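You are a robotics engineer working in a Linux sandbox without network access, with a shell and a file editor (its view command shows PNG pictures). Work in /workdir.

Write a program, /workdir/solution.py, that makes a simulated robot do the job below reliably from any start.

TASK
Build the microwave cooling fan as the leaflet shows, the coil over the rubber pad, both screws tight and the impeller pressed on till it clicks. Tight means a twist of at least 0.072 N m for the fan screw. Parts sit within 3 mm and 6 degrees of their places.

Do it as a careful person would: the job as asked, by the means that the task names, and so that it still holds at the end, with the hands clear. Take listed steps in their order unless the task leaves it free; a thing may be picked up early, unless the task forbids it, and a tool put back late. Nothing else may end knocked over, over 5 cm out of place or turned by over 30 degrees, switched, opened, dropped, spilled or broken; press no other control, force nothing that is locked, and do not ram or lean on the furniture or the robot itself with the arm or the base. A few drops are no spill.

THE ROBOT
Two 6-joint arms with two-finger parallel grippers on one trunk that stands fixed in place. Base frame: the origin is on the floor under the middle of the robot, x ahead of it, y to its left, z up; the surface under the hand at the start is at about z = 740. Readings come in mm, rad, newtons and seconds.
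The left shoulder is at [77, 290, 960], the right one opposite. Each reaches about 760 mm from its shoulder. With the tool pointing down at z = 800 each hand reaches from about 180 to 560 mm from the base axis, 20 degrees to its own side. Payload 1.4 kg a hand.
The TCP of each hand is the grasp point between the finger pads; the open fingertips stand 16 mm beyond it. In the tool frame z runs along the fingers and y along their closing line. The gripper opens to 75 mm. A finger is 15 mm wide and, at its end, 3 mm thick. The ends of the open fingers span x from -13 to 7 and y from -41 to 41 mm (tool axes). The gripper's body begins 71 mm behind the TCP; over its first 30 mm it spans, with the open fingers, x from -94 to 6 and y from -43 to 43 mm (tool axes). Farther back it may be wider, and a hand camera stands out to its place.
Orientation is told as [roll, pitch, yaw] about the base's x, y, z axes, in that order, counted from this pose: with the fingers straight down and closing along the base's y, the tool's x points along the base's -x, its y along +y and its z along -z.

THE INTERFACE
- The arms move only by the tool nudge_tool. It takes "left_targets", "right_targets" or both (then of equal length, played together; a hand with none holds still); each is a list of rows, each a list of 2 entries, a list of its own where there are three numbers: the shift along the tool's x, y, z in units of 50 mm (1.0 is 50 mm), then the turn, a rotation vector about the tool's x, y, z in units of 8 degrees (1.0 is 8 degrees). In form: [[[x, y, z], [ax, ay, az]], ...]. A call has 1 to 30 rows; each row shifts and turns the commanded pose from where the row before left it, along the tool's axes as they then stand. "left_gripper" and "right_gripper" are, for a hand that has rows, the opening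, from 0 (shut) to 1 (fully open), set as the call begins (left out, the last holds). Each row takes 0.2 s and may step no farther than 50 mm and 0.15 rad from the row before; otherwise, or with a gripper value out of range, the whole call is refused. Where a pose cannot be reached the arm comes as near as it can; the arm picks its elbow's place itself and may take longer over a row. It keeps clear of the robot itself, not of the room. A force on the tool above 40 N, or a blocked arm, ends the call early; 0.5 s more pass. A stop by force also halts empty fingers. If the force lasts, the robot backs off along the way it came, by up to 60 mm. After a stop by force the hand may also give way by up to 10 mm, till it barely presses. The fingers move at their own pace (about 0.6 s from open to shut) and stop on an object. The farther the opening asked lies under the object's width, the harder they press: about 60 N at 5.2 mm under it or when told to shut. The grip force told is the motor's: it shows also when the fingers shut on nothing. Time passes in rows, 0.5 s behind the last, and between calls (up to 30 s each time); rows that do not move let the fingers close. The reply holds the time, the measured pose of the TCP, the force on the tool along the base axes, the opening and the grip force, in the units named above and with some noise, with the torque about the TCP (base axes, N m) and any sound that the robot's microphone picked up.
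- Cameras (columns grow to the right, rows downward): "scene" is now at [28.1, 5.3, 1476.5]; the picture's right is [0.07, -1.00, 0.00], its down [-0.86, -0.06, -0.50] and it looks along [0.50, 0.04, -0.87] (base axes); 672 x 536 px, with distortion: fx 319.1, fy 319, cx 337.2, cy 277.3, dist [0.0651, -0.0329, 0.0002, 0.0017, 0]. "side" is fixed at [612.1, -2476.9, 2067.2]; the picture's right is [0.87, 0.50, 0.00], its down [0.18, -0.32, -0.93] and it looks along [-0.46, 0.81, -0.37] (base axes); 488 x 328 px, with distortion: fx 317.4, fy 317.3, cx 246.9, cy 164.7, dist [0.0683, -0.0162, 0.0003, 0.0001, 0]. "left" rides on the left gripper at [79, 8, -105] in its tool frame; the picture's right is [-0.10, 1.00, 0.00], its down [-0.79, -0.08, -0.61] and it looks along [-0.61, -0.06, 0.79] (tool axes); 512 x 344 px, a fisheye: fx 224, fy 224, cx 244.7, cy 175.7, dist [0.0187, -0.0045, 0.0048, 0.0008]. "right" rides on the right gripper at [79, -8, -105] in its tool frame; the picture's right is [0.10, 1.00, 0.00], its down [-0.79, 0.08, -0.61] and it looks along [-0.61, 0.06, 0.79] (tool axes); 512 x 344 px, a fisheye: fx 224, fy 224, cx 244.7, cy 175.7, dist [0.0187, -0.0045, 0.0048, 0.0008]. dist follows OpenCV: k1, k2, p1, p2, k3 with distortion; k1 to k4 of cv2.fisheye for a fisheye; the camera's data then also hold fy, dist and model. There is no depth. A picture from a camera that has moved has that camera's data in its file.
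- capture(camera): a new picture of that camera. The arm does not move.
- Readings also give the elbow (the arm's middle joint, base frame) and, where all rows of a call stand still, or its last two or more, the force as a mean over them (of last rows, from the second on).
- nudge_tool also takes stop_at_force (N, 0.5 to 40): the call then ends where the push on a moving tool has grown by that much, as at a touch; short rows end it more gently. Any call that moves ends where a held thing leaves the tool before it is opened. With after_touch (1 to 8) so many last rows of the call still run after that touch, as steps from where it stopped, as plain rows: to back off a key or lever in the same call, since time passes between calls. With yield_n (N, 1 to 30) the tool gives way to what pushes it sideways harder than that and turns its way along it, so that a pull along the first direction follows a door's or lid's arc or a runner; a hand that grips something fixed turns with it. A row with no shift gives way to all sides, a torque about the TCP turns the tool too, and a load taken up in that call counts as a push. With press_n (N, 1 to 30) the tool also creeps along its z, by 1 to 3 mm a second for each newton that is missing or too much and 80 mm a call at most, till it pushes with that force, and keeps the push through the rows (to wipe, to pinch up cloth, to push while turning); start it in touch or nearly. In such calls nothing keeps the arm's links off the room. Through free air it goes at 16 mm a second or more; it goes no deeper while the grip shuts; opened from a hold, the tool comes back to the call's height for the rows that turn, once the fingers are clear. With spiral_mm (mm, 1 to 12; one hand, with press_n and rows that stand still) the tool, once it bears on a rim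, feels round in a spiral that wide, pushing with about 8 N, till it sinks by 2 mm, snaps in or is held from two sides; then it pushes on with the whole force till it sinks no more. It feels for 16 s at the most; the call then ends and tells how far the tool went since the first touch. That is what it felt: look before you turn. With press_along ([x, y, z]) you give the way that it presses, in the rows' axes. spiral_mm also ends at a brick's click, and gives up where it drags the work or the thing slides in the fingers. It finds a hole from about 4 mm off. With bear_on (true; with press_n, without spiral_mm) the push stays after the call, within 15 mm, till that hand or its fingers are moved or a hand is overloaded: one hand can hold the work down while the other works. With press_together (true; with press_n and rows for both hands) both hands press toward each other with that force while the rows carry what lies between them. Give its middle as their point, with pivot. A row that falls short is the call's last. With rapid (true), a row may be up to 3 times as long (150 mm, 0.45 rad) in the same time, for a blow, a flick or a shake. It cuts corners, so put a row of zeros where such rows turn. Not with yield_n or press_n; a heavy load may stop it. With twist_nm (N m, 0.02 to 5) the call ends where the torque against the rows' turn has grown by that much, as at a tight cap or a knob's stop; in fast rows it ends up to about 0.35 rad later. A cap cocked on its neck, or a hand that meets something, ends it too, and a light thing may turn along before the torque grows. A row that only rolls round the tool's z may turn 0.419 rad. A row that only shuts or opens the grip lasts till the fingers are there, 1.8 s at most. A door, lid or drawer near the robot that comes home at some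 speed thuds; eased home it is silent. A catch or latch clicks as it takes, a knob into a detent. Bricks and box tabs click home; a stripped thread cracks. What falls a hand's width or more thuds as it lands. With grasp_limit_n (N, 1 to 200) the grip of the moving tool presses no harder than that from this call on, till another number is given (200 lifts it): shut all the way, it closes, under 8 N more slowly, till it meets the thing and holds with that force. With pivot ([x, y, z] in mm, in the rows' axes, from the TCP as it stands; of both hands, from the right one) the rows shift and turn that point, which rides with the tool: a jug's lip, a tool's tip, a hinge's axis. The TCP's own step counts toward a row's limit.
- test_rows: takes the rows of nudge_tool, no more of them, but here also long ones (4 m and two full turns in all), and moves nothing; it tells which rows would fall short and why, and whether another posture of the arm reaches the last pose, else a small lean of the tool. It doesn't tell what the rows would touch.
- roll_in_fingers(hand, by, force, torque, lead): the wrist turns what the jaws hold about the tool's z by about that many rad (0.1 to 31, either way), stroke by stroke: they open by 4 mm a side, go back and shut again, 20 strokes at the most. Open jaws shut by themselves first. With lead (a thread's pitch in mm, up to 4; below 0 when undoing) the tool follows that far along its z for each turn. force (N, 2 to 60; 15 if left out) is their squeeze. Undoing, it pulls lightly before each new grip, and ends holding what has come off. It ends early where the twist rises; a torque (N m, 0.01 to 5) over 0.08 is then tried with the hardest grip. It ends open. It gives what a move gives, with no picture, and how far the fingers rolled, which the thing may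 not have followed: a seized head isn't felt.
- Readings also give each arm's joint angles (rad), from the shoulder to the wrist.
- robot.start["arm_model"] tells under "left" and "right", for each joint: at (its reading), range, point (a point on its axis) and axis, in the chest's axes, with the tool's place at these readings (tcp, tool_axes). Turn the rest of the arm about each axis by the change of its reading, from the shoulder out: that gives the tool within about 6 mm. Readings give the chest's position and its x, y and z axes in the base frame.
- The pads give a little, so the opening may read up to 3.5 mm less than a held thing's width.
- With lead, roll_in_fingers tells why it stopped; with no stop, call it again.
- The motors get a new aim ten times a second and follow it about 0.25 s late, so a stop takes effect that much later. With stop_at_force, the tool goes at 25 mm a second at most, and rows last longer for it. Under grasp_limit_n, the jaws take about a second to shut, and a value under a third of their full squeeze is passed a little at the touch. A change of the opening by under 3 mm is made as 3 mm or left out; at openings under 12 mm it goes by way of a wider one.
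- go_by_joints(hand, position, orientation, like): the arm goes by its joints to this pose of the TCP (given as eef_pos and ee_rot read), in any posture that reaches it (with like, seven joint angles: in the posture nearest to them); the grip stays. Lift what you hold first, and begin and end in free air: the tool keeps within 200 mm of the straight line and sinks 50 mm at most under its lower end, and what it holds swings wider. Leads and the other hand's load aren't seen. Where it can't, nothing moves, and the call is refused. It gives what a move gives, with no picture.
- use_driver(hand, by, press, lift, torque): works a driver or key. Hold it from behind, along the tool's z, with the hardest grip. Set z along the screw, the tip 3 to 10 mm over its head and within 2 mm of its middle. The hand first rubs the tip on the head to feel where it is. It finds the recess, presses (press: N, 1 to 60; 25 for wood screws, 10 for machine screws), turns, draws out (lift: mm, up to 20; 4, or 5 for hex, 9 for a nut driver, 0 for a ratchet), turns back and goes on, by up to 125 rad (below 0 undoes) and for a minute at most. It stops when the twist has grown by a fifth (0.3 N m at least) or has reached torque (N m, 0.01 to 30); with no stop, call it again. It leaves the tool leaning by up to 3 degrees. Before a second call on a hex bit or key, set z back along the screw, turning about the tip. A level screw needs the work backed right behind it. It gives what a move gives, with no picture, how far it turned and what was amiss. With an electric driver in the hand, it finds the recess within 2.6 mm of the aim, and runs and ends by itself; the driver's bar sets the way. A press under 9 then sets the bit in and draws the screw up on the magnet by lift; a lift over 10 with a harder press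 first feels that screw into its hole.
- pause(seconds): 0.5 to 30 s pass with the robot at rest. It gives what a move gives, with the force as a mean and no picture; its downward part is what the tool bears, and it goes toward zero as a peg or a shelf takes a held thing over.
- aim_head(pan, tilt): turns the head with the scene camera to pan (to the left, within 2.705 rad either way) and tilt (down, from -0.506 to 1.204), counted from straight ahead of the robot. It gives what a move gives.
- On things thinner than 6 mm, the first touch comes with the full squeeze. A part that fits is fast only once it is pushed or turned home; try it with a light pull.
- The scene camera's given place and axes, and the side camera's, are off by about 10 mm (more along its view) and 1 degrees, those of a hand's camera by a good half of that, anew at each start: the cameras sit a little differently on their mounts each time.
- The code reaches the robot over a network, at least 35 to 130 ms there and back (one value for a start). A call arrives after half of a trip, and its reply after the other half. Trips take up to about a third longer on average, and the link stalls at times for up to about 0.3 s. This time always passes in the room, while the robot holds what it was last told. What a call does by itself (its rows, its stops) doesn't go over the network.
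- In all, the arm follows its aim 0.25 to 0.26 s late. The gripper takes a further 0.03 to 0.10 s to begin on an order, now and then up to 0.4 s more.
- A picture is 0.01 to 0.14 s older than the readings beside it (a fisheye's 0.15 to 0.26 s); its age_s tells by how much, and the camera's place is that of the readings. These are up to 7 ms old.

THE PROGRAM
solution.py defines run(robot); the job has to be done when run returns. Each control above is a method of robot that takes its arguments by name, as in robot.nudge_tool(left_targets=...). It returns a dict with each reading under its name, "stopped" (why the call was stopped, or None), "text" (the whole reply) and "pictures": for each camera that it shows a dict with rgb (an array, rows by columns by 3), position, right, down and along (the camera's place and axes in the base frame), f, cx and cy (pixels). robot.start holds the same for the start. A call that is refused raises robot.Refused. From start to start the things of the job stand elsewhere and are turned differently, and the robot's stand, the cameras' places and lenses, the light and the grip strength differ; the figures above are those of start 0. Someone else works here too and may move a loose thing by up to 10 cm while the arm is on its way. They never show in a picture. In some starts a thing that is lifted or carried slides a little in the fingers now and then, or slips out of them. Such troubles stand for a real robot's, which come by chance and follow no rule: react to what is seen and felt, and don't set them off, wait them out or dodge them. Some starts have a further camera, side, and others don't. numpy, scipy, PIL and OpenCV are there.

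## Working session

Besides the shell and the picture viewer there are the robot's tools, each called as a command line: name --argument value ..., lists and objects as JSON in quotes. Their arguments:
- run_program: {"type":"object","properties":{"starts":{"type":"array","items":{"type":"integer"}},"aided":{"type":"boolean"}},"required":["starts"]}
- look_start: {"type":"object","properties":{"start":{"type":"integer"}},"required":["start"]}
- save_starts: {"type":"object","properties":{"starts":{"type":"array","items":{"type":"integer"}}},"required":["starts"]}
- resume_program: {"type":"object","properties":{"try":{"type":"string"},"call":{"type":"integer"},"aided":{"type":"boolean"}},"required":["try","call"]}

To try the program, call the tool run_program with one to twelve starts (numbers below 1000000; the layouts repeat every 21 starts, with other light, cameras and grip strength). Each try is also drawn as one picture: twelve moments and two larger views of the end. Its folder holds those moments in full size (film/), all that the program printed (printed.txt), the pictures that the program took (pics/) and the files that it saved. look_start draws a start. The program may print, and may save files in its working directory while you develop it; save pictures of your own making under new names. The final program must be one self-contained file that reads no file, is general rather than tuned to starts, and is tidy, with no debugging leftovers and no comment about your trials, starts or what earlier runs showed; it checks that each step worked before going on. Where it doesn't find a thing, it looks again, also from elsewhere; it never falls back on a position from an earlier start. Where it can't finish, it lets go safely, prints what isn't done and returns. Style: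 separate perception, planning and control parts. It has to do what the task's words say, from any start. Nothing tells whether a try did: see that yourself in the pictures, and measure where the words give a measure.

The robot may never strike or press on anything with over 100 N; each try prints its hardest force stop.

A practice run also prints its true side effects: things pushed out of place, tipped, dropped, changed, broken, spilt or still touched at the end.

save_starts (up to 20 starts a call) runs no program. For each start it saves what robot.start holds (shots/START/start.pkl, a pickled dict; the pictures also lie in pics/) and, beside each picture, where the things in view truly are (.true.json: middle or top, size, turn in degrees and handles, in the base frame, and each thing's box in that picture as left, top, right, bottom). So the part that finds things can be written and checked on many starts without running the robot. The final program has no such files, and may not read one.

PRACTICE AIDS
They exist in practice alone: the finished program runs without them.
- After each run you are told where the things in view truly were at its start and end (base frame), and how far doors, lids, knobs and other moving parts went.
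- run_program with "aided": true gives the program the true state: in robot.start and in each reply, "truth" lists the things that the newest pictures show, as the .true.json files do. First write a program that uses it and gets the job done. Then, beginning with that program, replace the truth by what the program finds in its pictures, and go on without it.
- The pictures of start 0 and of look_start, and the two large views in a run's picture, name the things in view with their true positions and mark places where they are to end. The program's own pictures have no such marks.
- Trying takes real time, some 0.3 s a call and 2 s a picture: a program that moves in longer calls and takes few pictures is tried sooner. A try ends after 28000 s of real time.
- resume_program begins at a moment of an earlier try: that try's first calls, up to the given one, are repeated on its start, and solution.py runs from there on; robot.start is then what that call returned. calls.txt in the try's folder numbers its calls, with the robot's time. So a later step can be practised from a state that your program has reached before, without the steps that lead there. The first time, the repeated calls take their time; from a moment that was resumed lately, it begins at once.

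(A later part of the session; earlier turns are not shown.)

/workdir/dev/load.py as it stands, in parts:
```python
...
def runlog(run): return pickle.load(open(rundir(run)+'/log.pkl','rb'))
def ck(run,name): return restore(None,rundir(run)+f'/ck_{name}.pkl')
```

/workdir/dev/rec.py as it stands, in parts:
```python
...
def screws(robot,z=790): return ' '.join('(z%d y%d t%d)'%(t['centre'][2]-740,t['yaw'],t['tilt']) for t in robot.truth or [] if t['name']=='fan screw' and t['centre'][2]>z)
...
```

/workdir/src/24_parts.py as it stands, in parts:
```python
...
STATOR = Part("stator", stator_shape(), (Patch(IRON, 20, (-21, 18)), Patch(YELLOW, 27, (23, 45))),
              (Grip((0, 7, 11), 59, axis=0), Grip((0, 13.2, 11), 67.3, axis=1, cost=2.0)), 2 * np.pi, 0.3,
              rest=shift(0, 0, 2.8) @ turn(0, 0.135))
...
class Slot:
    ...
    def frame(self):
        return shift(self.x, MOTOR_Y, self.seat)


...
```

```bash
cd /workdir; cat src/30_picture.py; sed -n 1,141p src/35_map.py | grep -n "def \|class "; cat dev/r5.py; cat dev/rec.py | head -120
```

```text
# ======================================================================
# Perception: pictures and edge fits
# ======================================================================

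class Picture:
    """One picture of a hand's fisheye camera, with the arm's state when it was taken."""

    RIM = 246
    BORDER = 3
    TONE_STEPS = (0.02, 0.005, 0.005)

    def __init__(self, data, arm):
        self.arm, self.joints, self.opening = arm, arm.joints, arm.opening
        self._values = self._tool = None
        self.rgb = data["rgb"]
        self.size = np.array(self.rgb.shape[1::-1])
        self.focal = np.array([data["f"], data["fy"]])
        self.centre = np.array([data["cx"], data["cy"]])
        self.distortion = np.r_[np.asarray(data["dist"])[::-1], 1.0]

    @property
    def tool(self):
        if self._values is not self.arm.calibration.values:
            self._values, self._tool = self.arm.calibration.values, self.arm.calibration.tool(self.joints)
        return self._tool

    @property
    def camera(self):
        return self.tool @ self.arm.calibration.mount

    @property
    @lru_cache(maxsize=10)
    def smooth(self):
        return cv2.GaussianBlur(self.rgb.astype(np.float32), (0, 0), 0.6)

    @property
    def coarse_rays(self):
        """The pixels of every fourth row and column, and their rays."""
        pixels = np.stack(np.meshgrid(*(np.arange(1.5, n, 4) for n in self.size)), -1)
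        return pixels, self.rays(pixels)

    @cached_property
    def clear(self):
        """1 for the pixels that look past the hand, else 0."""
        (pixels, rays), mount = self.coarse_rays, self.arm.calibration.mount
        hidden = Hand.shape(round(self.opening)).hides(mount[:3, 3], apply(mount, 200 * rays.reshape(-1, 3)), 1.5)
        clear = self.inside(pixels) & ~hidden.reshape(pixels.shape[:2])
        return cv2.resize(clear.astype(np.uint8), self.size, interpolation=cv2.INTER_NEAREST)

    @property
    def logarithms(self):
        """The logarithms of each pixel's brightness, red to green and blue to green."""
        return np.log(self.smooth + 6) @ np.float32([[1 / 3, 1, 0], [1 / 3, -1, -1], [1 / 3, 0, 1]])

    @property
    def on_bench(self):
        """Which of the coarse pixels look at the table's plane within the arms' reach."""
        camera = self.camera
        ways = self.coarse_rays[1] @ camera[:3, :3].T
        spots = camera[:3, 3] + ways * (TABLE_Z - camera[2, 3]) / np.minimum(ways[..., 2:], -1e-3)
        return (np.abs(spots[..., :2] - (480, 0)) < (260, 450)).all(-1) & (self.clear[2::4, 2::4] > 0)

    @cached_property
    def tones(self):
        """Brightness, redness and blueness against the bare table nearby, as three planes of bytes."""
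        logarithms, on_bench, tint = self.logarithms, self.on_bench, self.arm.calibration.table_tint
        coarse = logarithms[2::4, 2::4]
        for _ in range(3):
            bare = (on_bench * np.exp(-(norm(coarse[..., 1:] - tint) / 0.035) ** 4)).astype(np.float32) + 1e-6
            tint = ((coarse[..., 1:] * bare[..., None]).sum((0, 1)) + 200 * tint) / (bare.sum() + 200)
        light = cv2.GaussianBlur(bare * coarse[..., 0], (0, 0), 5) + 0.01 * np.average(coarse[..., 0], weights=bare)
        light = cv2.resize(light / (cv2.GaussianBlur(bare, (0, 0), 5) + 0.01), self.size)
        return [np.clip(128.5 + (logarithms[..., channel] - table) / step, 0, 255).astype(np.uint8)
                for channel, (table, step) in enumerate(zip((light, *tint), self.TONE_STEPS))]

    def share(self, colour):
        """How well each pixel has this colour, from 0 to 255."""
        shares = []
        for plane, (low, high), step in zip(self.tones, astuple(colour), self.TONE_STEPS):
            levels = np.arange(256) - 128
            table = np.clip(np.minimum(levels - low / step, high / step - levels) / 10 + 0.5, 0, 1)
            shares.append(cv2.LUT(plane, (255 * table).astype(np.uint8)))
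        return np.minimum.reduce(shares)

    @lru_cache(maxsize=6)
    def paleness(self, close):
        """From -1 for the tint of the table round about to 1 for that of steel. From close by, dim steel counts too."""
        tint = np.clip(self.tones[2] - self.tones[1].astype(np.float32) + 128, 0, 255)
        tint -= np.clip(cv2.medianBlur(tint.astype(np.uint8), 41), 110, 146)
        level = np.clip(0.4 * cv2.dilate(cv2.blur(tint, (2, 2)) * self.clear, np.ones((25, 25))), 12 if close else 20, 20)
        return np.clip((tint - level) / (0.8 * level), -1, 1) * self.clear

    def beside(self, things):
        """1 for the pixels that show neither the hand nor these things, else 0."""
        mask, back = self.clear.copy(), inverse(self.camera)
        for thing in things:
            for corners in thing.part.shape.hulls:
                points = apply(back @ thing.frame, corners)
                if points[:, 2].min() > 0:
                    outline = cv2.convexHull(np.rint(self.project(points)).astype(np.int32))
                    cv2.polylines(cv2.fillConvexPoly(mask, outline, 0), [outline], True, 0, 3)
        return mask

    @lru_cache(maxsize=6)
    def gradient(self, blur):
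        soft = cv2.GaussianBlur(self.smooth, (0, 0), blur)
        return np.stack(np.gradient(soft, axis=(1, 0)), -1)

    def project(self, points):
        """Pixels of points given in the camera's frame."""
        off_axis = np.maximum(np.hypot(points[..., 0], points[..., 1]), 1e-9)
        angle = np.arctan2(off_axis, points[..., 2])
        scale = angle * np.polyval(self.distortion, angle ** 2) / off_axis
        return points[..., :2] * scale[..., None] * self.focal + self.centre

    def rays(self, pixels):
        """Unit directions, in the camera's frame, in which pixels look."""
        flat = (np.asarray(pixels, float) - self.centre) / self.focal
        angle = bent = np.maximum(norm(flat), 1e-9)
        for _ in range(6):
            angle = bent / np.polyval(self.distortion, angle ** 2)
        return np.concatenate([flat * (np.sin(angle) / bent)[..., None], np.cos(angle)[..., None]], -1)

    def inside(self, pixels):
        return ((pixels > self.BORDER).all(-1) & (pixels < self.size - 1 - self.BORDER).all(-1)
                & (norm(pixels - self.centre) < self.RIM))

    def find_edges(self, pixels, normals, reach):
        """How far along each normal the nearest strong edge lies, and its contrast."""
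        steps = np.arange(-reach - 1, reach + 1.01, 0.5)
        lines = (pixels[:, None] + steps[:, None] * normals[:, None]).astype(np.float32)
        profiles = cv2.remap(self.smooth, lines, None, cv2.INTER_CUBIC, borderMode=cv2.BORDER_REPLICATE)
        slopes, steps = norm(profiles[:, 2:] - profiles[:, :-2]), steps[2:-2]
        before, here, after = slopes[:, :-2], slopes[:, 1:-1], slopes[:, 2:]
        merit = np.sqrt(here) * np.exp(-(steps / reach) ** 2) * (here >= before) * (here > after)
        best = np.arange(len(pixels)), merit.argmax(1)
        bend = np.minimum(before[best] - 2 * here[best] + after[best], -1e-6)
        contrast = here[best] * (merit[best] > 0)
        return steps[best[1]] + np.clip(0.25 * (before[best] - after[best]) / bend, -0.5, 0.5), contrast


@dataclass
class Sight:
    """A shape in a picture. The camera and the screens, which may hide it, share one frame."""

    picture: Picture
    shape: Shape
    camera: np.ndarray
    screens: list = field(default_factory=list)

    def edges(self, frame):
        """The visible edge points of the shape at this pose, with their pixels and normals."""
        to_camera = inverse(self.camera) @ frame
        eye = inverse(to_camera)[:3, 3]
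        points, tangents = self.shape.edges(eye)
        pixels = self.picture.project(apply(to_camera, points))
        shown = self.picture.inside(pixels) & ~self.shape.hides(eye, points)
        for shape, place in self.screens:
            back = inverse(place)
            shown[shown] = ~shape.hides(apply(back, self.camera[:3, 3]), apply(back @ frame, points[shown]), 0.6)
        along = self.picture.project(apply(to_camera, points + 0.1 * tangents)) - pixels
        return points[shown], pixels[shown], unit(along[shown])[:, ::-1] * (1, -1)

    def linearised(self, frame, reach):
        """How the edges move with a twist of the pose, how far off they are, and their weights."""
        points, pixels, normals = self.edges(frame)
        if not len(points):
            return np.empty((0, 6)), np.empty(0), np.empty(0)
        to_camera = inverse(self.camera) @ frame
        nearby = self.picture.project(apply(to_camera, points + 0.01 * np.eye(3)[:, None]))
        slopes = ((nearby - pixels) * normals).sum(-1).T / 0.01
        offsets, contrast = self.picture.find_edges(pixels, normals, reach)
        return np.c_[slopes, np.cross(points, slopes)], offsets, contrast ** 2 / (contrast ** 2 + 30)


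@dataclass
class Fit:
    frame: np.ndarray
    covariance: np.ndarray
    quality: float
    count: int


def fit_pose(sights, frame, doubt, reaches=(4, 3, 2, 2, 1.5, 1.5), expected=None):
    """Moves a shape onto its edges. The doubt is the covariance of its twist away from the expected pose."""
    expected = frame if expected is None else expected
    prior = np.linalg.inv(doubt)
    for reach in reaches:
        slopes, offsets, strength = map(np.concatenate, zip(*(s.linearised(frame, reach) for s in sights)))
        drift, step = to_twist(inverse(expected) @ frame), np.zeros(6)
        for tolerance in np.maximum(0.35, reach * np.array([0.5, 0.3, 0.22, 0.17])):
            weights = strength / (1 + ((offsets - slopes @ step) / tolerance) ** 2) ** 2 / (3 * tolerance ** 2)
            information = slopes.T @ (slopes * weights[:, None]) + prior
            step = np.linalg.solve(information, slopes.T @ (weights * offsets) - prior @ drift)
        frame = frame @ from_twist(step)
    agreement = strength * np.exp(-((offsets - slopes @ step) / 0.8) ** 2)
    return Fit(frame, np.linalg.inv(information), agreement.sum() / max(len(agreement), 8), len(agreement))


def scan(sight, frame, steps, blur=1.2):
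    """How well the shape's edges lie on the picture's for each shift (in the camera's parent axes)."""
    points, _, normals = sight.edges(frame)
    if len(points) < 8:
        return np.zeros(len(steps))
    chosen = slice(None, None, 1 + len(points) // 160)
    back = inverse(sight.camera)
    spots = apply(back @ frame, points[chosen]) + (steps @ back[:3, :3].T)[:, None]
    pixels = np.clip(np.rint(sight.picture.project(spots)).astype(int), 0, sight.picture.size - 1)
    across = np.einsum("spcd,pd->spc", sight.picture.gradient(blur)[pixels[..., 1], pixels[..., 0]], normals[chosen])
    contrast = norm(across) * blur
    return (contrast / (contrast + 6)).mean(1)


def locate(sights, frame, steps, doubt, turns=(np.eye(4),), reaches=(3, 2, 2, 1.5, 1.5)):
    """Fits a shape, beginning at whichever of the shifts and turns suits the pictures best."""
    starts = [frame @ turned for turned in turns]
    blur = 1.2 if len(steps) < 2 or norm(steps[1] - steps[0]) < 1.6 else 1.8
    scores = np.array([sum(scan(sight, start, steps, blur) for sight in sights) for start in starts])
    which, step = np.unravel_index(scores.argmax(), scores.shape)
    return fit_pose(sights, moved(starts[which], steps[step]), doubt, reaches)


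def gleam(sight, frame, steps):
    """How much paleness (square mm) a steel shape explains, for each shift: it is pale where it mirrors what is above."""
    points, normals = sight.shape.facets
    eye, back = apply(inverse(frame), sight.camera[:3, 3]), inverse(sight.camera)
    ways = unit(eye - points)
    facing = (ways * normals).sum(1)
    upward = (2 * facing[:, None] * normals - ways) @ frame[2, :3]
    weights = np.maximum(facing, 0) * np.clip(0.5 + 2 * upward, 0, 1) * ~sight.shape.hides(eye, points)
    shown = weights >= 0.01 * weights.max()
    pixels = sight.picture.project(apply(back @ frame, points[shown]) + (steps @ back[:3, :3].T)[:, None])
    paleness = sight.picture.paleness(bool(norm(eye) < 215))
    return cv2.remap(paleness, pixels.astype(np.float32), None, cv2.INTER_LINEAR) @ weights[shown]


def locate_steel(sights, frames, steps, penalties=0.0):
    """Of these poses and shifts the one that gleams most, and its mean gleam."""
    scores = np.array([np.mean([gleam(sight, frame, steps) for sight in sights], 0) for frame in frames]) - penalties
    which, step = np.unravel_index(scores.argmax(), scores.shape)
    return moved(frames[which], steps[step]), scores.max()


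def locate_screw(sights, screw, reach, angles=HEADINGS):
    """The pose of a lying screw, sought this far away and turned by these angles, and its gleam.

    What gleams on beyond its ends is something longer.
    """
    frame = locate_steel(sights, screw.frame @ screw.swung(angles), lattice(1.0, reach, reach, 0))[0]
    frame, shine = locate_steel(sights, frame @ screw.swung(np.arange(-4, 5) * 0.045), lattice(0.25, 1, 1, 0))
    beyond = np.mean([gleam(sight, frame, np.outer((-17, 17), frame[:3, 2] * (1, 1, 0))) for sight in sights], 0)
    return frame, shine - 3 * max(beyond.max(), 0)
6:class Chart:
11:    def __init__(self, low, high):
15:    def cells(self, points):
19:    def centres(self, stride=1):
23:    def lay(self, picture, layers, height):
33:    def fuse(self, pictures, masks, colour, height):
44:    def around(cls, point, reach):
48:    def disc(cls, radius):
53:    def footprint(cls, points, reach):
64:def search(part, rest, pictures, masks, chart, count, yaws=None):
89:def mean_under(layer, cells):
93:def map_clutter(pictures, things):
113:def find_leaflet(pictures, bare, top, things):
126:def leaning_heights(places):
135:def opened(cells, radius):
139:def depth_inside(cells):
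import resource as _resource, traceback as _tb
_run, _persist, _survey = run, persist, survey
def survey(crew):
    CREW.append(crew); _survey(crew); checkpoint(ROBOT[0],'0',crew); say('missing',[p.name for p in Bench.SEARCH_ORDER if crew.bench.missing(p)])
def persist(crew, step, *a):
    _persist(crew, step, *a); report(ROBOT[0]); checkpoint(ROBOT[0],str(LEAFLET.index(a[0])+1)+'t'*(step is tighten) if a else 'g',crew)
CREW=[]
def run(robot):
    robot=Recorder(robot); ROBOT.append(robot)
    try: _run(robot)
    except Exception: say('CRASH',_tb.format_exc()); print('CRASH')
    finally:
        say('END rss %d MB'%(_resource.getrusage(0).ru_maxrss/1024)); report(robot); robot.save()
        if CREW: checkpoint(robot,'end',CREW[0])

import pickle as _pickle, zlib as _zlib, os as _os, time as _time
np.set_printoptions(precision=2,suppress=True,linewidth=170)
class Recorder:
    def __init__(s,robot): s._r=robot; s.start=robot.start; s.Refused=robot.Refused; s.log=[]; s.first=0; s.truth=robot.start.get('truth'); s.all=[]; s.note()
    def note(s):
        for t in s.truth or []:
            s.all=[o for o in s.all if o['name']!=t['name'] or norm(np.array(o['centre'])-t['centre'])>6]+[t]
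    def __getattr__(s,name):
        def call(**k):
            r=getattr(s._r,name)(**k); s.log.append((name,k,{a:b for a,b in r.items() if a not in('pictures',)}))
            extra=[l for l in r['text'].split('\n') if l and 'joints allow' not in l and not l.startswith(('left_','right_','chest','head','t:','truth','The truth'))]
            extra=[l for l in extra if "stops so far" not in l]
            if extra and name!="capture": say('    >>',now(),name,' | '.join(extra)[:330])
            if r.get('t',0)>CAP[0]: CAP[0]=1e9; raise RuntimeError('time cap')
            if r.get('truth'): s.truth=r['truth']; s.note()
            return r
        return call
    def save(s): _pickle.dump((s.start,s.log),open('log.pkl','wb'))
def true_things(truth,name):
    truth=truth['things'] if isinstance(truth,dict) else truth
    return [planar(*t['centre'][:2],np.radians(t['yaw'])) for t in truth if t['name']==name]
_out=[]
def say(*a):
    if not _out: _out.append(open('say.txt','w'))
    print(*a,file=_out[0],flush=True)
PARTS={p.name:p for p in list(globals().values()) if isinstance(p,Part)}
class _P(_pickle.Pickler):
    def persistent_id(s,o):
        if isinstance(o,Recorder): return 'robot'
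        if isinstance(o,type) and globals().get(o.__name__) is o and o.__module__==Recorder.__module__: return o.__name__
        if 'PARTS' in globals() and isinstance(o,Part): return 'part:'+o.name
        if isinstance(o,np.ndarray) and o.dtype==np.uint8 and o.ndim==3 and o.size>3e5:
            h='%08x%08x'%(_zlib.crc32(o.tobytes()),_zlib.adler32(o.tobytes())); p=f'/workdir/store/{h}.npy'
            if not _os.path.exists(p): np.save(p,o)
            return 'rgb:'+h
    def reducer_override(s,o):
        if type(o).__module__==Recorder.__module__ and not isinstance(o,type) and hasattr(o,'__dict__') and not callable(o):
            return _copyreg._reconstructor,(type(o),object,None),{k:v for k,v in vars(o).items() if k not in('tones','clear','skin','ball','reply','heard')}|({'heard':''} if hasattr(o,'heard') else {})
        return NotImplemented
import copyreg as _copyreg
def checkpoint(robot,name,state):
    _P(open(f'ck_{name}.pkl','wb')).dump(state); say('CHECKPOINT',name,'call',robot.first+len(robot.log),'t',max([r.get('t',0) for _,_,r in robot.log[-9:]]+[0]),'cpu %.0f'%_time.process_time())
def restore(robot,path):
    class U(_pickle.Unpickler):
        def persistent_load(s,i): return robot if i=='robot' else np.load(f'/workdir/store/{i[4:]}.npy') if i.startswith('rgb:') else PARTS[i[5:]] if i.startswith('part:') else globals()[i]
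    return U(open(path,'rb')).load()

import os as _os
def claim():
    for i in range(99):
        try: _os.mkdir(f'/workdir/claims/{i}'); return i
        except FileExistsError: pass

DBG=[]; SEEN=[]; ROBOT=[]
def now(): return '[%d]'%(ROBOT[0].first+len(ROBOT[0].log)) if ROBOT else ''
def seen(tag,sight,fit,before,*more):
    if not ROBOT: return
    d=fit.frame[:3,3]-before[:3,3]; r=rotation_vector(fit.frame[:3,:3]@before[:3,:3].T)
    say('  ~',now(),tag,'q%.2f n%d'%(fit.quality,fit.count),'d',d.round(1),(r*1e3).round().astype(int),*more)
    im=draw([(sight,fit.frame)],size=300,pad=14); cv2.putText(im,now()+tag,(2,12),0,.42,(0,0,255),1); _os.makedirs('seen',exist_ok=True); SEEN.append(tag); n='seen/%04d_%03d'%(ROBOT[0].first+len(ROBOT[0].log),len(SEEN)); cv2.imwrite(n+'.jpg',im); _P(open(n+'.pkl','wb')).dump((tag,sight,fit,before))
def draw(items,scale=4,pad=12,size=None,gamma=.7,flip=True):
    """items: (sight, frame)"""
    pts=[s.edges(M)[1:] for s,M in items]; rgb=items[0][0].picture.rgb
    A=np.vstack([p for p,_ in pts]+[np.empty((0,2))])
    if not len(A): A=np.array([[0,0],[512,344]])
    lo=np.maximum(A.min(0)-pad,0).astype(int); hi=np.minimum(A.max(0)+pad,[512,344]).astype(int)
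    if size: scale=size/(hi-lo).max()
    im=cv2.resize((255*(rgb[lo[1]:hi[1],lo[0]:hi[0],::-1]/255.)**gamma).astype(np.uint8),None,fx=scale,fy=scale,interpolation=cv2.INTER_CUBIC)
    for (px,n),col in zip(pts,[(0,255,0),(255,0,255),(255,255,0),(0,0,255)]*9):
        for p,m in zip((px-lo+.5)*scale-.5,n):
            t=np.array([m[1],-m[0]])*1.5; cv2.line(im,tuple(np.rint((p-t)*8).astype(int)),tuple(np.rint((p+t)*8).astype(int)),col,1,cv2.LINE_AA,3)
    return np.ascontiguousarray(im[::-1,::-1]) if flip else im

NAMES={'rubber grommet':GROMMET,'brass spacer':SPACER,'thrust collar':COLLAR,'flat bearing bridge':FLAT_BRIDGE,'blue bearing bridge':BLUE_BRIDGE,'fan rotor':ROTOR,'fan stator':STATOR,'fan impeller':IMPELLER,'fan screw':SCREW,'fan base':BASE}
def report(robot,reach=75):
    """true poses, in the base's frame, of what is near the base"""
    B=[t for t in robot.truth or [] if t['name']=='fan base']
    if not B: return say('   truth: no base in view')
    F=inverse(planar(*B[0]['centre'][:2],np.radians(B[0]['yaw']))); out=[]
    for t in robot.truth:
        p=apply(F,t['centre'])
        if norm(p[:2])<reach and t is not B[0]: out.append('%s(%.0f %.0f %.0f y%d t%d)'%(t['name'].split()[-1],*p,(t['yaw']-B[0]['yaw']+180)%360-180,t['tilt']))
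    say('   truth: base',B[0]['centre'],B[0]['yaw'],B[0]['tilt'],*out)
def screws(robot,z=790): return ' '.join('(z%d y%d t%d)'%(t['centre'][2]-740,t['yaw'],t['tilt']) for t in robot.truth or [] if t['name']=='fan screw' and t['centre'][2]>z)
SQUEEZES=[14,20,20]
CAP=[1900]
```

```bash
cd /workdir; cp -r src src_026; cat dev/load.py; cat dev/ed.py; cat dev/f7.py; cat dev/g1.py; sed -n 60,92p src/35_map.py
```

```text
import runpy,sys
exec(open('/workdir/solution.py').read())
if 'Recorder' not in globals(): exec(open('/workdir/dev/rec.py').read())
exec(open('/workdir/dev/tools.py').read())
def rundir(run): return f'/workdir/runs/{run}' if _os.path.isdir(f'/workdir/runs/{run}') else glob.glob(f'/workdir/runs/{run}*')[0]
def runlog(run): return pickle.load(open(rundir(run)+'/log.pkl','rb'))
def ck(run,name): return restore(None,rundir(run)+f'/ck_{name}.pkl')
import re
def sub(path, old, new, count=1):
    s=open(path).read()
    assert s.count(old)>=1, (path, old[:60])
    assert count!=1 or s.count(old)==1, ('many', path, old[:60])
    open(path,'w').write(s.replace(old,new))
exec(open('/workdir/dev/f6.py').read().split("if __name__")[0])
def ring(sights,frame,radius):
    s=Thing(SCREW,frame); out=[]
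    for a in np.arange(0,2*np.pi,np.pi/12):
        f=frame@s.swung(a); out.append(np.mean([gleam(sight,f,(radius*unit(f[:3,2]*(1,1,0)))[None]) for sight in sights]))
    return max(out)
rows=[]
for run in RUNS:
    c=ck(run,'0'); T=truth0(run,60); b=c.bench
    # align truth by the found small parts
    P=[(th.middle[:2],min((np.array(t['centre'][:2]) for t in T if NAMES.get(t['name']) is th.part),key=lambda p:norm(p-th.middle[:2]))) for th in b.things if th.part in (BASE,ROTOR,BLUE_BRIDGE,FLAT_BRIDGE,IMPELLER,COLLAR)]
    A=cv2.estimateAffinePartial2D(np.array([p for _,p in P]),np.array([p for p,_ in P]),method=cv2.LMEDS)[0]
    S=[A@np.r_[t['centre'][:2],1] for t in T if t['name']=='fan screw']; D=[A@np.r_[t['centre'][:2],1] for t in T if 'driver' in t['name']][0]
    b.loose=[t for t in b.loose if t.part is not SCREW]; DBG.clear(); b.find(SCREW,c.pictures); got=[t for t in b.loose if t.part is SCREW]; b.loose=[t for t in b.loose if t.part is not SCREW]
    print(run,'missing',[s.round() for s in S if all(norm(th.middle[:2]-s)>12 for _,_,_,th in DBG)])
    for _,score,q,th in DBG:
        d=min(norm(th.middle[:2]-s) for s in S); sights=b.best_sights(c.pictures,th,4)
        sh=sorted(locate_screw([s],th,5)[1] for s in sights)
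        r=(run,d<12,score,q,0.5*score+q,sh,ring(sights,th.frame,17),ring(sights,th.frame,24),norm(th.middle[:2]-D),th in got,locate_screw(sights,th,1)[1]); rows.append(r)
        if d<12 or r[4]>0.4: print('   ','TRUE ' if d<12 else 'false','*' if th in got else ' ',th.middle[:2].round(),'score %.2f q %.2f merit %.2f'%r[2:5],np.round(sh),'ring %.0f %.0f drv %.0f'%r[6:9],'joint %.0f'%r[10])
pickle.dump(rows,open('/workdir/screws.pkl','wb'))
exec(open('/workdir/dev/load.py').read())
def tilt(T): return np.arccos(-T[2,2])*np.sign(T[2,0]+1e-9)
def get(k):
    if '_' in k: c=ck(k,'0'); arms,b,P=c.arms,c.bench,c.pictures
    else:
        arms,b,T=ck(f'016_start{k}','bench'); A,P,_=ck(f'016_start{k}','survey')
        for p in P: p.arm=arms[p.arm.side]; p._values=None
        arms=list(arms.values())
    for a in arms: a.mishaps=[]
    b.loose=[t for t in b.loose if t.part is not SCREW]; b.find(SCREW,P); b.clutter,b.bare=map_clutter(P,b.things)
    return arms,b,P
if __name__=='__main__':
  for k in sys.argv[1:]:
    arms,b,P=get(k); t0=time.process_time(); print('LAYOUT',k,b.base.frame[:2,3],'%.2f'%heading(b.base.frame))
    for _ in range(4):
        tr=plan_gathering(arms,b)
        if not tr: break
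        print('  DRAG',tr.grasp.thing.part.name,tr.grasp.arm.side,tr.grasp.thing.middle,tr.cost); tr.grasp.thing.frame=tr.goal
    for slot in LEAFLET:
        for _ in range(3):
            tr=plan_fetch(arms,b,slot,_)
            if not tr: print('  %-12s NONE'%slot.part.name,[t.middle for t in b.loose if t.part is slot.part]); break
            g=tr.grasp; tool=tr.goal@inverse(g.held); q=g.arm.calibration.joints(tool)[0]
            if tr.cost>3.0: print('  %-12s %s %s cost %.1f (pick %.1f open %d askew %.2f bend %.2f) tilt pick %.2f place %.2f J6 %.1f bend %.2f grip %d'%(slot.part.name,g.arm.side[0],'RELAY' if tr.relay else '',tr.cost,g.cost,g.opening,g.askew,g.arm.kinematics.bend(g.arm.calibration.joints(g.tool)[0]),tilt(g.tool),tilt(tool),q[5],g.arm.kinematics.bend(g.arm.calibration.joints(moved(tool,(b.top+20-slot.seat)*UP))[0]),g.grip.width if g.grip else -1),g.thing.middle[:2].round(),tr.goal[:2,3].round())
            b.remove(g.thing)
            if not tr.relay: break
            b.loose.append(Thing(g.thing.part,tr.goal))
        b.built.append(Thing(slot.part,slot.frame))
    print('  cpu %.1f'%(time.process_time()-t0))

BENCH = Chart((120, -600), (840, 600))


def search(part, rest, pictures, masks, chart, count, yaws=None):
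    """The likeliest poses of a part, with their scores: its colours should show within a rim of bare table."""
    layers = [chart.fuse(pictures, masks, patch.colour, patch.height) for patch in part.patches]
    bare, seen = chart.fuse(pictures, masks, BARE, part.patches[0].height)
    free = np.where(seen > 1e-3, bare, 0.6).astype(np.float32)
    if yaws is None:
        period = part.period if lean(rest) < 1 else 2 * np.pi
        yaws = np.arange(0, period, np.clip(6 / part.shape.ball[1], 0.12, 0.4)) if period else [0.0]
    skin, reach = part.shape.skin, norm(apply(rest, part.shape.skin)[:, :2]).max() + 10
    scores = np.ones((len(yaws), *chart.size), np.float32)
    for score, yaw in zip(scores, yaws):
        points = apply(turn(2, yaw) @ rest, skin)
        for patch, (layer, _) in zip(part.patches, layers):
            inside = chart.footprint(points[(skin[:, 1] > patch.ys[0]) & (skin[:, 1] < patch.ys[1])], reach)
            score *= mean_under(layer, inside) ** (1 / len(layers))
        whole = chart.footprint(points, reach)
        score *= mean_under(free, cv2.dilate(whole, chart.disc(9)) - cv2.dilate(whole, chart.disc(3))) ** min(2, 35 / reach)
    best, centres, found = scores.max(0), chart.centres(), []
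    for _ in range(count):
        cell = np.unravel_index(best.argmax(), best.shape)
        found.append((best[cell], planar(*centres[cell], yaws[scores[:, cell[0], cell[1]].argmax()]) @ rest))
        best[norm(centres - centres[cell]) < max(13, 0.7 * part.shape.ball[1])] = -1
    return found


def mean_under(layer, cells):
    return np.maximum(cv2.filter2D(layer, -1, cells / cells.sum(), borderType=cv2.BORDER_CONSTANT), 0)
```

```bash
cd /workdir; sed -i "s/^    for _,score,q,th in DBG:/    for _,score,q,th in list(DBG):/; s/^        sh=sorted(locate_screw/        if not sights: continue\n        sh=sorted(locate_screw/" dev/f7.py; grep -n "RUNS" dev/f6.py | head -3; (time python dev/f7.py > /tmp/f7.txt 2>&1) 2>&1 | grep real; grep -c . /tmp/f7.txt; cat > /tmp/a.py <<'E'
import pickle,numpy as np
R=pickle.load(open('/workdir/screws.pkl','rb'))
T=[r for r in R if r[1]]; F=[r for r in R if not r[1]]
print(len(T),len(F))
print('true ring',np.sort([round(r[6]) for r in T]))
print('true merit',np.sort([round(r[4],2) for r in T]))
for r in sorted(F,key=lambda r:-r[4])[:22]: print(r[0],'score %.2f q %.2f merit %.2f ring %.0f %.0f drv %.0f'%(r[2],r[3],r[4],r[6],r[7],r[8]),r[9])
print('weak true')
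for r in sorted(T,key=lambda r:r[4])[:8]: print(r[0],'score %.2f q %.2f merit %.2f ring %.0f %.0f drv %.0f'%(r[2],r[3],r[4],r[6],r[7],r[8]),r[9],np.round(r[5]))
E
python /tmp/a.py; grep "missing \[arr" /tmp/f7.txt
cat > /tmp/b.py <<'E'
exec(open('/workdir/dev/load.py').read())
for k in (242,243,244,245,246,248,250,252,255,257):
    try: c=ck(f'026_start{k}','0')
    except Exception as e: continue
    for t in c.bench.loose:
        if t.part is STATOR: print(k,'z %.1f'%(t.frame[2,3]-740),'tilt about x %.3f y %.3f'%(t.frame[2,1],t.frame[2,0]),[ (x['centre'][2]-740,x['tilt'],x['size']) for x in runlog(f'026_start{k}')[0]['truth'] if x['name']=='fan stator'])
E
python /tmp/b.py
```

```text
9:RUNS=sorted(_os.path.basename(_os.path.dirname(f)) for f in glob.glob('/workdir/runs/02[456]*/ck_0.pkl'))
11:  for run in RUNS:
real	1m48.875s
165
62 142
true ring [-54 -54 -53 -53 -53 -52 -52 -52 -51 -50 -48 -47 -46 -46 -46 -45 -45 -45
 -44 -44 -44 -44 -44 -43 -43 -43 -42 -42 -42 -41 -41 -41 -41 -41 -41 -40
 -40 -40 -40 -39 -39 -37 -36 -36 -36 -36 -35 -35 -34 -34 -34 -34 -34 -32
 -32 -32 -31 -30 -30 -29 -28 -23]
true merit [0.56       0.56       0.56999999 0.57999998 0.58       0.58999997
 0.58999997 0.6        0.60000002 0.60000002 0.61000001 0.62
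 0.62       0.62       0.62       0.63       0.63       0.63
 0.63       0.63       0.63999999 0.63999999 0.63999999 0.63999999
 0.63999999 0.63999999 0.63999999 0.64999998 0.64999998 0.64999998
 0.64999998 0.64999998 0.64999998 0.66000003 0.66000003 0.66000003
 0.66000003 0.66000003 0.66000003 0.66000003 0.66000003 0.66000003
 0.67000002 0.67000002 0.67000002 0.67000002 0.68000001 0.68000001
 0.68000001 0.68000001 0.68000001 0.68000001 0.69       0.69
 0.69       0.69999999 0.69999999 0.69999999 0.72000003 0.73000002
 0.73000002 0.74000001]
025_start233 score 0.58 q 0.38 merit 0.67 ring 5 1 drv 177 True
025_start233 score 0.51 q 0.38 merit 0.63 ring -14 -21 drv 213 True
025_start245 score 0.49 q 0.38 merit 0.62 ring -21 -22 drv 69 True
026_start252 score 0.48 q 0.38 merit 0.62 ring 7 17 drv 35 True
025_start233 score 0.43 q 0.38 merit 0.60 ring -10 -17 drv 218 False
024_start210 score 0.44 q 0.38 merit 0.60 ring -12 -3 drv 43 False
025_start244 score 0.42 q 0.38 merit 0.59 ring -17 -18 drv 47 False
025_start238 score 0.42 q 0.38 merit 0.59 ring -3 19 drv 472 False
025_start238 score 0.41 q 0.38 merit 0.58 ring 21 2 drv 301 False
026_start252 score 0.40 q 0.38 merit 0.58 ring -15 -11 drv 55 False
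025_start245 score 0.50 q 0.33 merit 0.58 ring -27 -24 drv 48 False
025_start246 score 0.40 q 0.38 merit 0.58 ring 12 -8 drv 239 False
024_start210 score 0.43 q 0.36 merit 0.58 ring -18 -16 drv 74 False
025_start233 score 0.39 q 0.38 merit 0.58 ring -2 -2 drv 180 False
026_start249 score 0.38 q 0.38 merit 0.57 ring 10 6 drv 620 False
025_start249 score 0.38 q 0.38 merit 0.57 ring 2 0 drv 621 False
025_start246 score 0.38 q 0.38 merit 0.57 ring -10 -14 drv 588 False
026_start249 score 0.38 q 0.38 merit 0.57 ring -17 -17 drv 51 False
025_start243 score 0.38 q 0.38 merit 0.57 ring 3 -9 drv 727 False
024_start211 score 0.38 q 0.38 merit 0.57 ring -3 -5 drv 619 False
025_start237 score 0.37 q 0.38 merit 0.57 ring 9 -0 drv 671 False
026_start258 score 0.37 q 0.38 merit 0.56 ring 8 2 drv 673 False
weak true
024_start210 score 0.35 q 0.38 merit 0.56 ring -41 -42 drv 257 False [11. 23. 24. 38.]
025_start246 score 0.36 q 0.38 merit 0.56 ring -28 -24 drv 186 False [-5. -2.  5. 18.]
025_start245 score 0.38 q 0.38 merit 0.57 ring -30 -31 drv 231 False [ 5.  9. 10. 16.]
026_start233 score 0.42 q 0.37 merit 0.58 ring -37 -40 drv 337 False [-12.  -7.  -2.  12.]
026_start268 score 0.41 q 0.38 merit 0.58 ring -45 -40 drv 482 True [3. 6. 6. 9.]
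026_start268 score 0.42 q 0.38 merit 0.59 ring -34 -31 drv 337 True [-9. 21. 22. 30.]
026_start252 score 0.42 q 0.38 merit 0.59 ring -42 -42 drv 431 False [-2.  2.  3.  6.]
026_start257 score 0.43 q 0.38 merit 0.60 ring -40 -41 drv 229 True [-17. -12.  -8.  -6.]
242 z 1.8 tilt about x 0.166 y 0.007 [(14.0, 8, [59.0, 69.0, 30.0])]
245 z 3.9 tilt about x 0.068 y -0.005 [(15.0, 2, [59.0, 69.0, 30.0])]
250 z 0.4 tilt about x 0.168 y 0.018 [(14.0, 8, [59.0, 69.0, 30.0])]
252 z 2.1 tilt about x 0.161 y -0.021 [(14.0, 8, [59.0, 69.0, 30.0])]
255 z 9.2 tilt about x -0.034 y 0.049 [(18.0, 5, [59.0, 69.0, 30.0])]
257 z 5.0 tilt about x 0.203 y -0.003 [(14.0, 8, [59.0, 69.0, 30.0])]
```

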